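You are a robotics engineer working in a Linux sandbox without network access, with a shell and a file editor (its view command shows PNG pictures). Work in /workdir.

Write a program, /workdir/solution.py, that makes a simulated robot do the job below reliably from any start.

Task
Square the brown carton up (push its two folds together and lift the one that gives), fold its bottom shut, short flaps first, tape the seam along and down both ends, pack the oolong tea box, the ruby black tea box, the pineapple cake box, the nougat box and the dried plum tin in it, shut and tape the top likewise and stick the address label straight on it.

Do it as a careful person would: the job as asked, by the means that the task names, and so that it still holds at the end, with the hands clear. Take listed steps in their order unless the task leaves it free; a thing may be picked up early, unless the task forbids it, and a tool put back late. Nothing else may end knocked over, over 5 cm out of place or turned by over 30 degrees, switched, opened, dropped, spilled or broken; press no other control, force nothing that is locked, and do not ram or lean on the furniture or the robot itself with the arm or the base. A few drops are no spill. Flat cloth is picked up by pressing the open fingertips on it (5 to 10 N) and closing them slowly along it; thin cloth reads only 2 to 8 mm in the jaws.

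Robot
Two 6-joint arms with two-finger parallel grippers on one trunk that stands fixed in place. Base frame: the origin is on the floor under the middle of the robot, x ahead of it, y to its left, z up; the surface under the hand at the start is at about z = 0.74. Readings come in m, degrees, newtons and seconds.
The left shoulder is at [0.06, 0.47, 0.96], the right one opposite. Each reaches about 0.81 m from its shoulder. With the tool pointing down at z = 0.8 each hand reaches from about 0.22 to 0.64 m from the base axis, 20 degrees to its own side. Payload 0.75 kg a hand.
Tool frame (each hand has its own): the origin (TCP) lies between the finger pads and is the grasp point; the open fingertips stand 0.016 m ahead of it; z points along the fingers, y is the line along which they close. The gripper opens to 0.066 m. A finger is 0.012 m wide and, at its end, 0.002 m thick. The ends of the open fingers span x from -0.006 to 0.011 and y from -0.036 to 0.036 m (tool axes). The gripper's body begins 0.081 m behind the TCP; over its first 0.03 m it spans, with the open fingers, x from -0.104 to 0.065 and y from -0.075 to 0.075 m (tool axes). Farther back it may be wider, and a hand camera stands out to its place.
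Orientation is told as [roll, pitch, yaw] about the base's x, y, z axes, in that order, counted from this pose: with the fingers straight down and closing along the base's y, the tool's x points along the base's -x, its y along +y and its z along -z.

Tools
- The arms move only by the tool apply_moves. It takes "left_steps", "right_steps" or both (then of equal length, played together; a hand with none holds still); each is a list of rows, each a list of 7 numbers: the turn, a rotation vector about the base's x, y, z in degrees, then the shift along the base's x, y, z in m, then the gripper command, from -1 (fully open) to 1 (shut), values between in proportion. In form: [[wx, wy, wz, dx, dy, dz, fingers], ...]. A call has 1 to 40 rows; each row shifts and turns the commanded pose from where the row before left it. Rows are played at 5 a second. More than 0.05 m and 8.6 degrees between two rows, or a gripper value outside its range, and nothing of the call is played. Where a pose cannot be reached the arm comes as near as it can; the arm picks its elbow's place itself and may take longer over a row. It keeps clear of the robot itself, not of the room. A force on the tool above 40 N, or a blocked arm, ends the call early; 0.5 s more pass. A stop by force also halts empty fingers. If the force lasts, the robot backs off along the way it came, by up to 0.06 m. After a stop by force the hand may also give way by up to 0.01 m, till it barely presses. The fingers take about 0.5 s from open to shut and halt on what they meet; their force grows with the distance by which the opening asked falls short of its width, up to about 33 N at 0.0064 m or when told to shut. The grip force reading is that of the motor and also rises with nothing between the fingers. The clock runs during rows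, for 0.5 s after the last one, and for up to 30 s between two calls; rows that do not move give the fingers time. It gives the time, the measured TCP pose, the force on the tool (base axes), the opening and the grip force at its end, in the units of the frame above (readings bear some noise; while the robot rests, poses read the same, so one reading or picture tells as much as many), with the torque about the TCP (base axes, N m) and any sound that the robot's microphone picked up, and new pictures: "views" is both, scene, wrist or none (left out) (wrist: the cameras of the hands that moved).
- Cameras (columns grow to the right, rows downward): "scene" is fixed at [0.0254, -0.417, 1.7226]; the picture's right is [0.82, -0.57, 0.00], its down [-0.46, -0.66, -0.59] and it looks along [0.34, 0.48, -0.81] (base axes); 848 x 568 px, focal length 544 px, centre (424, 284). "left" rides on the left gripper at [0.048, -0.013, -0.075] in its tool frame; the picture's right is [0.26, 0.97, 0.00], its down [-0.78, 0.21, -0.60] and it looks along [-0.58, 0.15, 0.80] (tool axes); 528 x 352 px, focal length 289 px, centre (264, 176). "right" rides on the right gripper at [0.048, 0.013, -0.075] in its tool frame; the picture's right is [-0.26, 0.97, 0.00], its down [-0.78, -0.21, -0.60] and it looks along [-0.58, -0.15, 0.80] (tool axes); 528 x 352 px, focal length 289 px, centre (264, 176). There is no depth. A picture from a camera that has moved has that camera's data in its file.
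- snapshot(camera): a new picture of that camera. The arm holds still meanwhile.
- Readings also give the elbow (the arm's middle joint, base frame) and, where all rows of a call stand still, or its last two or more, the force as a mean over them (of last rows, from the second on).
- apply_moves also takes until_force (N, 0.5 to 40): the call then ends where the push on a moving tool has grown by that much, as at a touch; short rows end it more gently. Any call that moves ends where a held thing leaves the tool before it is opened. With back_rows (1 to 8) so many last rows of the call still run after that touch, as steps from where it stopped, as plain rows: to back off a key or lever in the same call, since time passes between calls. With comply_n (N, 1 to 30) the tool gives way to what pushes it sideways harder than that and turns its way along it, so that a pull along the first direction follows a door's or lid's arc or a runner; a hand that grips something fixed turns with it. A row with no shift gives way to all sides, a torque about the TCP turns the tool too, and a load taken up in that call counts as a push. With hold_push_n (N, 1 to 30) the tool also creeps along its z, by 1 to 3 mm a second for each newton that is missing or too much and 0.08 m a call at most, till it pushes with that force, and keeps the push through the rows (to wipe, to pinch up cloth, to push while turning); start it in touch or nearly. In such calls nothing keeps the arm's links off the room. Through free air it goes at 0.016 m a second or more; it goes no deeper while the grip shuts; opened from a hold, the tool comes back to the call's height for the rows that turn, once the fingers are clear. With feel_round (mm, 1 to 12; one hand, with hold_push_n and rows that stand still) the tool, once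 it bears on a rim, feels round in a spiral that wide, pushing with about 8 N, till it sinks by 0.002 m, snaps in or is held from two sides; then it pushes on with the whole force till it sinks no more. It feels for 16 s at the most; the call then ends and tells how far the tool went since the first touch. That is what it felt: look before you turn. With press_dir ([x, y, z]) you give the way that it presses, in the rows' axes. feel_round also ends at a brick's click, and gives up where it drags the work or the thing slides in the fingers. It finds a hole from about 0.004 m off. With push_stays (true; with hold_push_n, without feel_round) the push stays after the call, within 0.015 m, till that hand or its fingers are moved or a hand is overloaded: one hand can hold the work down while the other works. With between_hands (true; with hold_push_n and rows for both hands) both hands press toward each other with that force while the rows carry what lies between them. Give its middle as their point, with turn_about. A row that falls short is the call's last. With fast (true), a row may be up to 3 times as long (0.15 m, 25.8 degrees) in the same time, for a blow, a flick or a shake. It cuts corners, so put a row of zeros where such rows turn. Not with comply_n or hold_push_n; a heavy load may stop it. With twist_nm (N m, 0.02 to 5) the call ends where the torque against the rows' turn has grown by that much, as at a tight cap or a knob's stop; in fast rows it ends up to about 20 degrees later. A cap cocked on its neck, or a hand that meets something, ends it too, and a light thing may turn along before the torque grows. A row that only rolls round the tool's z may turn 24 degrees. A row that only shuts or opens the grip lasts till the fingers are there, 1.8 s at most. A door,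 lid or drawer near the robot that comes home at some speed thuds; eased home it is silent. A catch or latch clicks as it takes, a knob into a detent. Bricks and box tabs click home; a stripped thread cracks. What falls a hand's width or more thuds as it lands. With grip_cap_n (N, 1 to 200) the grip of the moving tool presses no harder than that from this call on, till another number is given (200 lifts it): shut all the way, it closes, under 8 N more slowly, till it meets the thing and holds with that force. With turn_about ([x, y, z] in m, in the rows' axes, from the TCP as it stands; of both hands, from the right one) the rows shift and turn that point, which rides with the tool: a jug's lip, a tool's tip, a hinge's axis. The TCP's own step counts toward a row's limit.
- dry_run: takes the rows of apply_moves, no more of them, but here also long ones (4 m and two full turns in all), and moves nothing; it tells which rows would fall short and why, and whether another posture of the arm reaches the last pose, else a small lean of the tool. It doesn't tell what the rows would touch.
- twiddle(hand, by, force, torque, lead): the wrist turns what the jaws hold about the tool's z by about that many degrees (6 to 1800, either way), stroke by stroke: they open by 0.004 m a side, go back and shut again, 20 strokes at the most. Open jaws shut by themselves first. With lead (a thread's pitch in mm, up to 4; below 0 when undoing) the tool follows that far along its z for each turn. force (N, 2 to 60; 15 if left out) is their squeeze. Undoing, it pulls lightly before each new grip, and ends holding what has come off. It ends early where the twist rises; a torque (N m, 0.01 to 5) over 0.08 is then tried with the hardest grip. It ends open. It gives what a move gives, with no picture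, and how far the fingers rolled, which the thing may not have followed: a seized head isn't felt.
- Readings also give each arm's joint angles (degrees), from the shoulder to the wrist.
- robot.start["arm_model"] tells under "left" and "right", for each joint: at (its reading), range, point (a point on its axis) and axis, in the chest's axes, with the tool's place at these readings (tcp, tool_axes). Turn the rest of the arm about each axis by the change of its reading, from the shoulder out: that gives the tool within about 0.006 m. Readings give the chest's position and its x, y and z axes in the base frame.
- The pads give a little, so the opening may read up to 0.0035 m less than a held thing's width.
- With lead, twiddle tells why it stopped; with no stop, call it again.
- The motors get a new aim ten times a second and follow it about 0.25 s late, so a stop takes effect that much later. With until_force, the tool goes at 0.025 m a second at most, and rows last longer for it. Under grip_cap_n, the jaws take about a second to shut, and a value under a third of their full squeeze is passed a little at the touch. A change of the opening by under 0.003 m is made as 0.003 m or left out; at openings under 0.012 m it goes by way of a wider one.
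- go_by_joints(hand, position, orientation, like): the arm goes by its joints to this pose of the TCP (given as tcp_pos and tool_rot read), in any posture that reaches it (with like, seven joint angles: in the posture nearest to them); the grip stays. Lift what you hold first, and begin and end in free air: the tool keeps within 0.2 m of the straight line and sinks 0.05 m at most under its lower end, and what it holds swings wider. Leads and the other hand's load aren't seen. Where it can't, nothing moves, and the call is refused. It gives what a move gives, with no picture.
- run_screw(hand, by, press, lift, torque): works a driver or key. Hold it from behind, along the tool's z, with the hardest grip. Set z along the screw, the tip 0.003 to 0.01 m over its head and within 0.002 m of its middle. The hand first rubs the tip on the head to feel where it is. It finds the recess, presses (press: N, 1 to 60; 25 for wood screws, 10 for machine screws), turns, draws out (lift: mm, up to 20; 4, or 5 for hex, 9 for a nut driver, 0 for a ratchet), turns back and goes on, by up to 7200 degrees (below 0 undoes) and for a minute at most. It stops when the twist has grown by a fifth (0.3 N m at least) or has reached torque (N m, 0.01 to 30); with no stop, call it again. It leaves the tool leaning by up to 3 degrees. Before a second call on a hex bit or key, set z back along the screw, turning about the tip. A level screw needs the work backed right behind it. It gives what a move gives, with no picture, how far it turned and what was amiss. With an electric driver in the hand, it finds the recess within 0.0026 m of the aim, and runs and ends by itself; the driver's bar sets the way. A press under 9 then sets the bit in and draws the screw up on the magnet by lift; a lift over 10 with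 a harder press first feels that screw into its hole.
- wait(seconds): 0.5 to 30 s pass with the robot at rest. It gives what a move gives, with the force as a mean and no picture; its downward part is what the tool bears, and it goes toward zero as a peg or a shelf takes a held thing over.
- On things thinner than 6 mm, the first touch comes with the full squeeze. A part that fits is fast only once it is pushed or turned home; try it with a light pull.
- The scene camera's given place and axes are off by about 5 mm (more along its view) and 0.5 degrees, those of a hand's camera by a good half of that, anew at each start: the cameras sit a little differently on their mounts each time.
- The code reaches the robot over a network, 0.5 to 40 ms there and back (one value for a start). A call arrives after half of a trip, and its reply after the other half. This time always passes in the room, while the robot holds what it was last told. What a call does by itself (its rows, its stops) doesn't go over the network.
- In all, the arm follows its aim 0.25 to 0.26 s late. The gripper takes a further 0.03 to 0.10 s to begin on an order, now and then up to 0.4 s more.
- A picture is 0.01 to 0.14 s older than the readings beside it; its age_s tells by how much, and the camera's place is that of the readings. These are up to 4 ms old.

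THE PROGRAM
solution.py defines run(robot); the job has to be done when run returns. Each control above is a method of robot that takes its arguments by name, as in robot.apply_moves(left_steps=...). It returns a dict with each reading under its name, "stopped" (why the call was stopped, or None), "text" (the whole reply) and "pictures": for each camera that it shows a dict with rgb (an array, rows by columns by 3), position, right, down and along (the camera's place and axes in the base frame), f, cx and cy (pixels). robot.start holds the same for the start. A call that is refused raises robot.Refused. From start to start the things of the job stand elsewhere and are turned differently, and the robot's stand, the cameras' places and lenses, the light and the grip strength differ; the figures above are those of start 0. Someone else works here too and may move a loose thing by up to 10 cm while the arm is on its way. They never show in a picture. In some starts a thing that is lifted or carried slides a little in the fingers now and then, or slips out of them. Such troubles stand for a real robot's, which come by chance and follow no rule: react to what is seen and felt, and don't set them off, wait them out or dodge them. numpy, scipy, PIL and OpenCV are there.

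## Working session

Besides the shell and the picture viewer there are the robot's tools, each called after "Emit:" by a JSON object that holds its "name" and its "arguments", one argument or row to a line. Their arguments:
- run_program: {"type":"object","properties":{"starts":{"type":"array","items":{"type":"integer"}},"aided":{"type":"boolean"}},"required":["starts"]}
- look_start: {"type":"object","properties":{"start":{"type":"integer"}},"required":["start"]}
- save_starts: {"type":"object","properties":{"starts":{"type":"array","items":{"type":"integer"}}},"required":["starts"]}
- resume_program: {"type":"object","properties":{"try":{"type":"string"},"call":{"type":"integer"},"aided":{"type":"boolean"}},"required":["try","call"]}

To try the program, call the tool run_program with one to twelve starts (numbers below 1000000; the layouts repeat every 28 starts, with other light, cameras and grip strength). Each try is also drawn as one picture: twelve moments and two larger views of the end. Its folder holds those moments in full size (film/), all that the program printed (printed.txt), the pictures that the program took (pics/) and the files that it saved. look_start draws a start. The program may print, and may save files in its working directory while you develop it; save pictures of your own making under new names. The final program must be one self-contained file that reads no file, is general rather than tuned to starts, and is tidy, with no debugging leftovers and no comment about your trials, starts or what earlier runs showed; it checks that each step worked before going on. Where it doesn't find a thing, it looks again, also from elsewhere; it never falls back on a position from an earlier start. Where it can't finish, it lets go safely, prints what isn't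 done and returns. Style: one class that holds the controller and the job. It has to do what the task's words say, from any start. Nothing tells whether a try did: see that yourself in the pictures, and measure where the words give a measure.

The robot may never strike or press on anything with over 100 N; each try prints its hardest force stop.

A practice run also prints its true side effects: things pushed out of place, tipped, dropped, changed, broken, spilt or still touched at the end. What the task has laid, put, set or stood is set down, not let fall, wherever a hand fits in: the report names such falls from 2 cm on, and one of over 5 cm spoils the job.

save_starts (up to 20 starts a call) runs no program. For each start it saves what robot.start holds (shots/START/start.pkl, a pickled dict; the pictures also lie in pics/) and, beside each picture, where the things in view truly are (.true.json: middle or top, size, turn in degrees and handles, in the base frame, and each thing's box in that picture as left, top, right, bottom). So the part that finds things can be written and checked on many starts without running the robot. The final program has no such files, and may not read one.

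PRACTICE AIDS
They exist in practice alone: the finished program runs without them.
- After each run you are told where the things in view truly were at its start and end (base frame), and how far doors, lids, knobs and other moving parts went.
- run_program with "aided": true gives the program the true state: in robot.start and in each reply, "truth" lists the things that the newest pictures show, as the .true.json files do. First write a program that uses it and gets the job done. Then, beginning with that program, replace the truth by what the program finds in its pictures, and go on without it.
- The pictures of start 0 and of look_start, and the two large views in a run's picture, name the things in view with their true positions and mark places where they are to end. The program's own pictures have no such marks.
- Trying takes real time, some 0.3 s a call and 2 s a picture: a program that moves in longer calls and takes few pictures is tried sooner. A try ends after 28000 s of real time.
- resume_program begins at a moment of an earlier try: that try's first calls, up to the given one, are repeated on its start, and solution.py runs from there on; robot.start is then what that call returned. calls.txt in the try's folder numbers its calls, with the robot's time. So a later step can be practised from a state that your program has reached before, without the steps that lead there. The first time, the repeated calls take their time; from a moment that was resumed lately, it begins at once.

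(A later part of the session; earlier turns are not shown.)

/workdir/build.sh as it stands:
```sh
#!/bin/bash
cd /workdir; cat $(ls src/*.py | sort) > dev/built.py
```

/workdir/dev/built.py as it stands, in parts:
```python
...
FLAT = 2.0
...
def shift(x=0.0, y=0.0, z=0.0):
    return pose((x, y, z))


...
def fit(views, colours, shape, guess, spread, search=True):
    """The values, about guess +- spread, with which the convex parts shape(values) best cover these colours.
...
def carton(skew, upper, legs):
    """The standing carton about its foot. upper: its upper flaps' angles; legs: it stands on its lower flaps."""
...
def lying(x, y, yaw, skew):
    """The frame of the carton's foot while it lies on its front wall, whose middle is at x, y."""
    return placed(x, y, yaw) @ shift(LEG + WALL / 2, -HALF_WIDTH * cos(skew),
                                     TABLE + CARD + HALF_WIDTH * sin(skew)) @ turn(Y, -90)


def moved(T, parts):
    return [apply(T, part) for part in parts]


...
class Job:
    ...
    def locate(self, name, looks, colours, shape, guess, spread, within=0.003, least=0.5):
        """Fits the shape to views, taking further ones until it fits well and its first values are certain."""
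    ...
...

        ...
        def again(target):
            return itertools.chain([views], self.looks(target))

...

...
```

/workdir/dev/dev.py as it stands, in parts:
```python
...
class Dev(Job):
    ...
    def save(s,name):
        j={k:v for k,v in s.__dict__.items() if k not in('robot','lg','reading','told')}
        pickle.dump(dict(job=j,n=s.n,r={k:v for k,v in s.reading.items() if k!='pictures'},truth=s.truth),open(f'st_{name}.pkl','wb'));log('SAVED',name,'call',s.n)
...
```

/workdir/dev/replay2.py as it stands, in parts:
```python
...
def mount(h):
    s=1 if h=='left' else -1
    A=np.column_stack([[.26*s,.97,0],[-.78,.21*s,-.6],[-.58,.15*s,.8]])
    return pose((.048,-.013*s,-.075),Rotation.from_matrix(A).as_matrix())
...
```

```bash
cd /workdir && f=$(grep -l "def get_ready" src/*.py) && echo $f && python3 - "$f" <<'E'
import sys
f=sys.argv[1];s=open(f).read()
old='''        flat = carton(FLAT, [0] * 4, True)
        x, y, yaw = self.locate("carton", again(middle), ["card"], lambda p: moved(lying(*p, FLAT), flat),
                                (0.47, 0.1, 0), (0.12, 0.2, 25))
'''
new='''        def flat(values):
            return moved(lying(*values, FLAT), carton(FLAT, [0] * 4, True))

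        x, y, yaw = self.locate("carton", again(middle), ["card"], flat, (0.47, 0.1, 0), (0.12, 0.2, 25))
        self.align_scene(views, flat, (x, y, yaw))
'''
assert s.count(old)==1
s=s.replace(old,new)
old='''    def get_ready(self):
'''
new='''    def align_scene(self, views, shape, place):
        """Shifts the scene camera if it sees the carton clearly elsewhere than the hands' cameras do."""
        (by_hands, hands_share, _), (by_scene, scene_share, doubt) = (
            fit(part, ["card"], shape, place, (0.02, 0.02, 3), False) for part in (views[:-1], views[-1:]))
        miss = (by_hands - by_scene)[:2]
        if min(hands_share, scene_share) > 0.5 and doubt[:2].max() < 0.003 and 0.005 < np.linalg.norm(miss) < 0.025:
            views[-1]["pose"] = self.mount["scene"] = shift(*miss) @ self.mount["scene"]

    def get_ready(self):
'''
assert s.count(old)==1
s=s.replace(old,new)
open(f,'w').write(s)
E
./build.sh && diff keep/v111.py dev/built.py; grep -n "get_ready" dev/built.py
```

```text
src/d_square.py
891a892,899
>     def align_scene(self, views, shape, place):
>         """Shifts the scene camera if it sees the carton clearly elsewhere than the hands' cameras do."""
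>         (by_hands, hands_share, _), (by_scene, scene_share, doubt) = (
>             fit(part, ["card"], shape, place, (0.02, 0.02, 3), False) for part in (views[:-1], views[-1:]))
>         miss = (by_hands - by_scene)[:2]
>         if min(hands_share, scene_share) > 0.5 and doubt[:2].max() < 0.003 and 0.005 < np.linalg.norm(miss) < 0.025:
>             views[-1]["pose"] = self.mount["scene"] = shift(*miss) @ self.mount["scene"]
> 
900,902c908,912
<         flat = carton(FLAT, [0] * 4, True)
<         x, y, yaw = self.locate("carton", again(middle), ["card"], lambda p: moved(lying(*p, FLAT), flat),
<                                 (0.47, 0.1, 0), (0.12, 0.2, 25))
---
>         def flat(values):
>             return moved(lying(*values, FLAT), carton(FLAT, [0] * 4, True))
> 
>         x, y, yaw = self.locate("carton", again(middle), ["card"], flat, (0.47, 0.1, 0), (0.12, 0.2, 25))
>         self.align_scene(views, flat, (x, y, yaw))
900:    def get_ready(self):
1803:        return {"getting ready": self.get_ready, "opening the carton out": self.open_out, "standing it up": self.stand_up,
```

```bash
cd /workdir && cmp solution.py keep/v111.py && cmp solution.py runs/113_start298/solution.py && echo "solution.py is the tested version" && python3 -c "
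from PIL import Image
a=[Image.open('runs/113_start298/pics/'+n+'.png') for n in ('287_left','288_right')]
m=Image.new('RGB',(1056,352));m.paste(a[0],(0,0));m.paste(a[1],(528,0));m.save('v/bottom298.png')"
```

```text
solution.py is the tested version
```

View /workdir/v/bottom298.png

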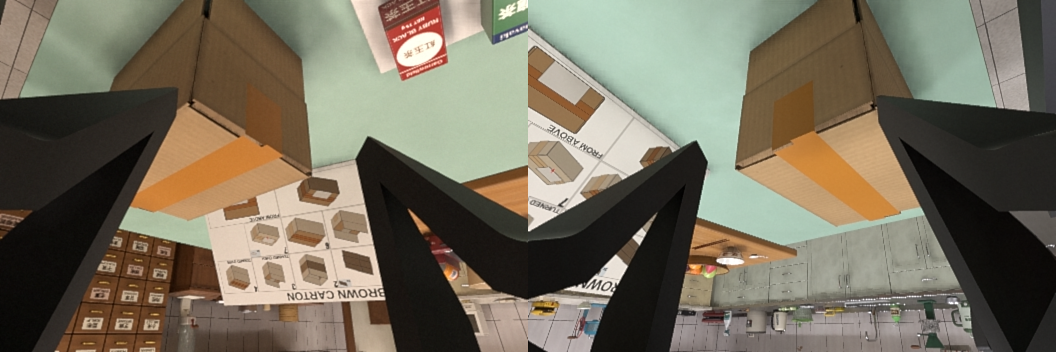

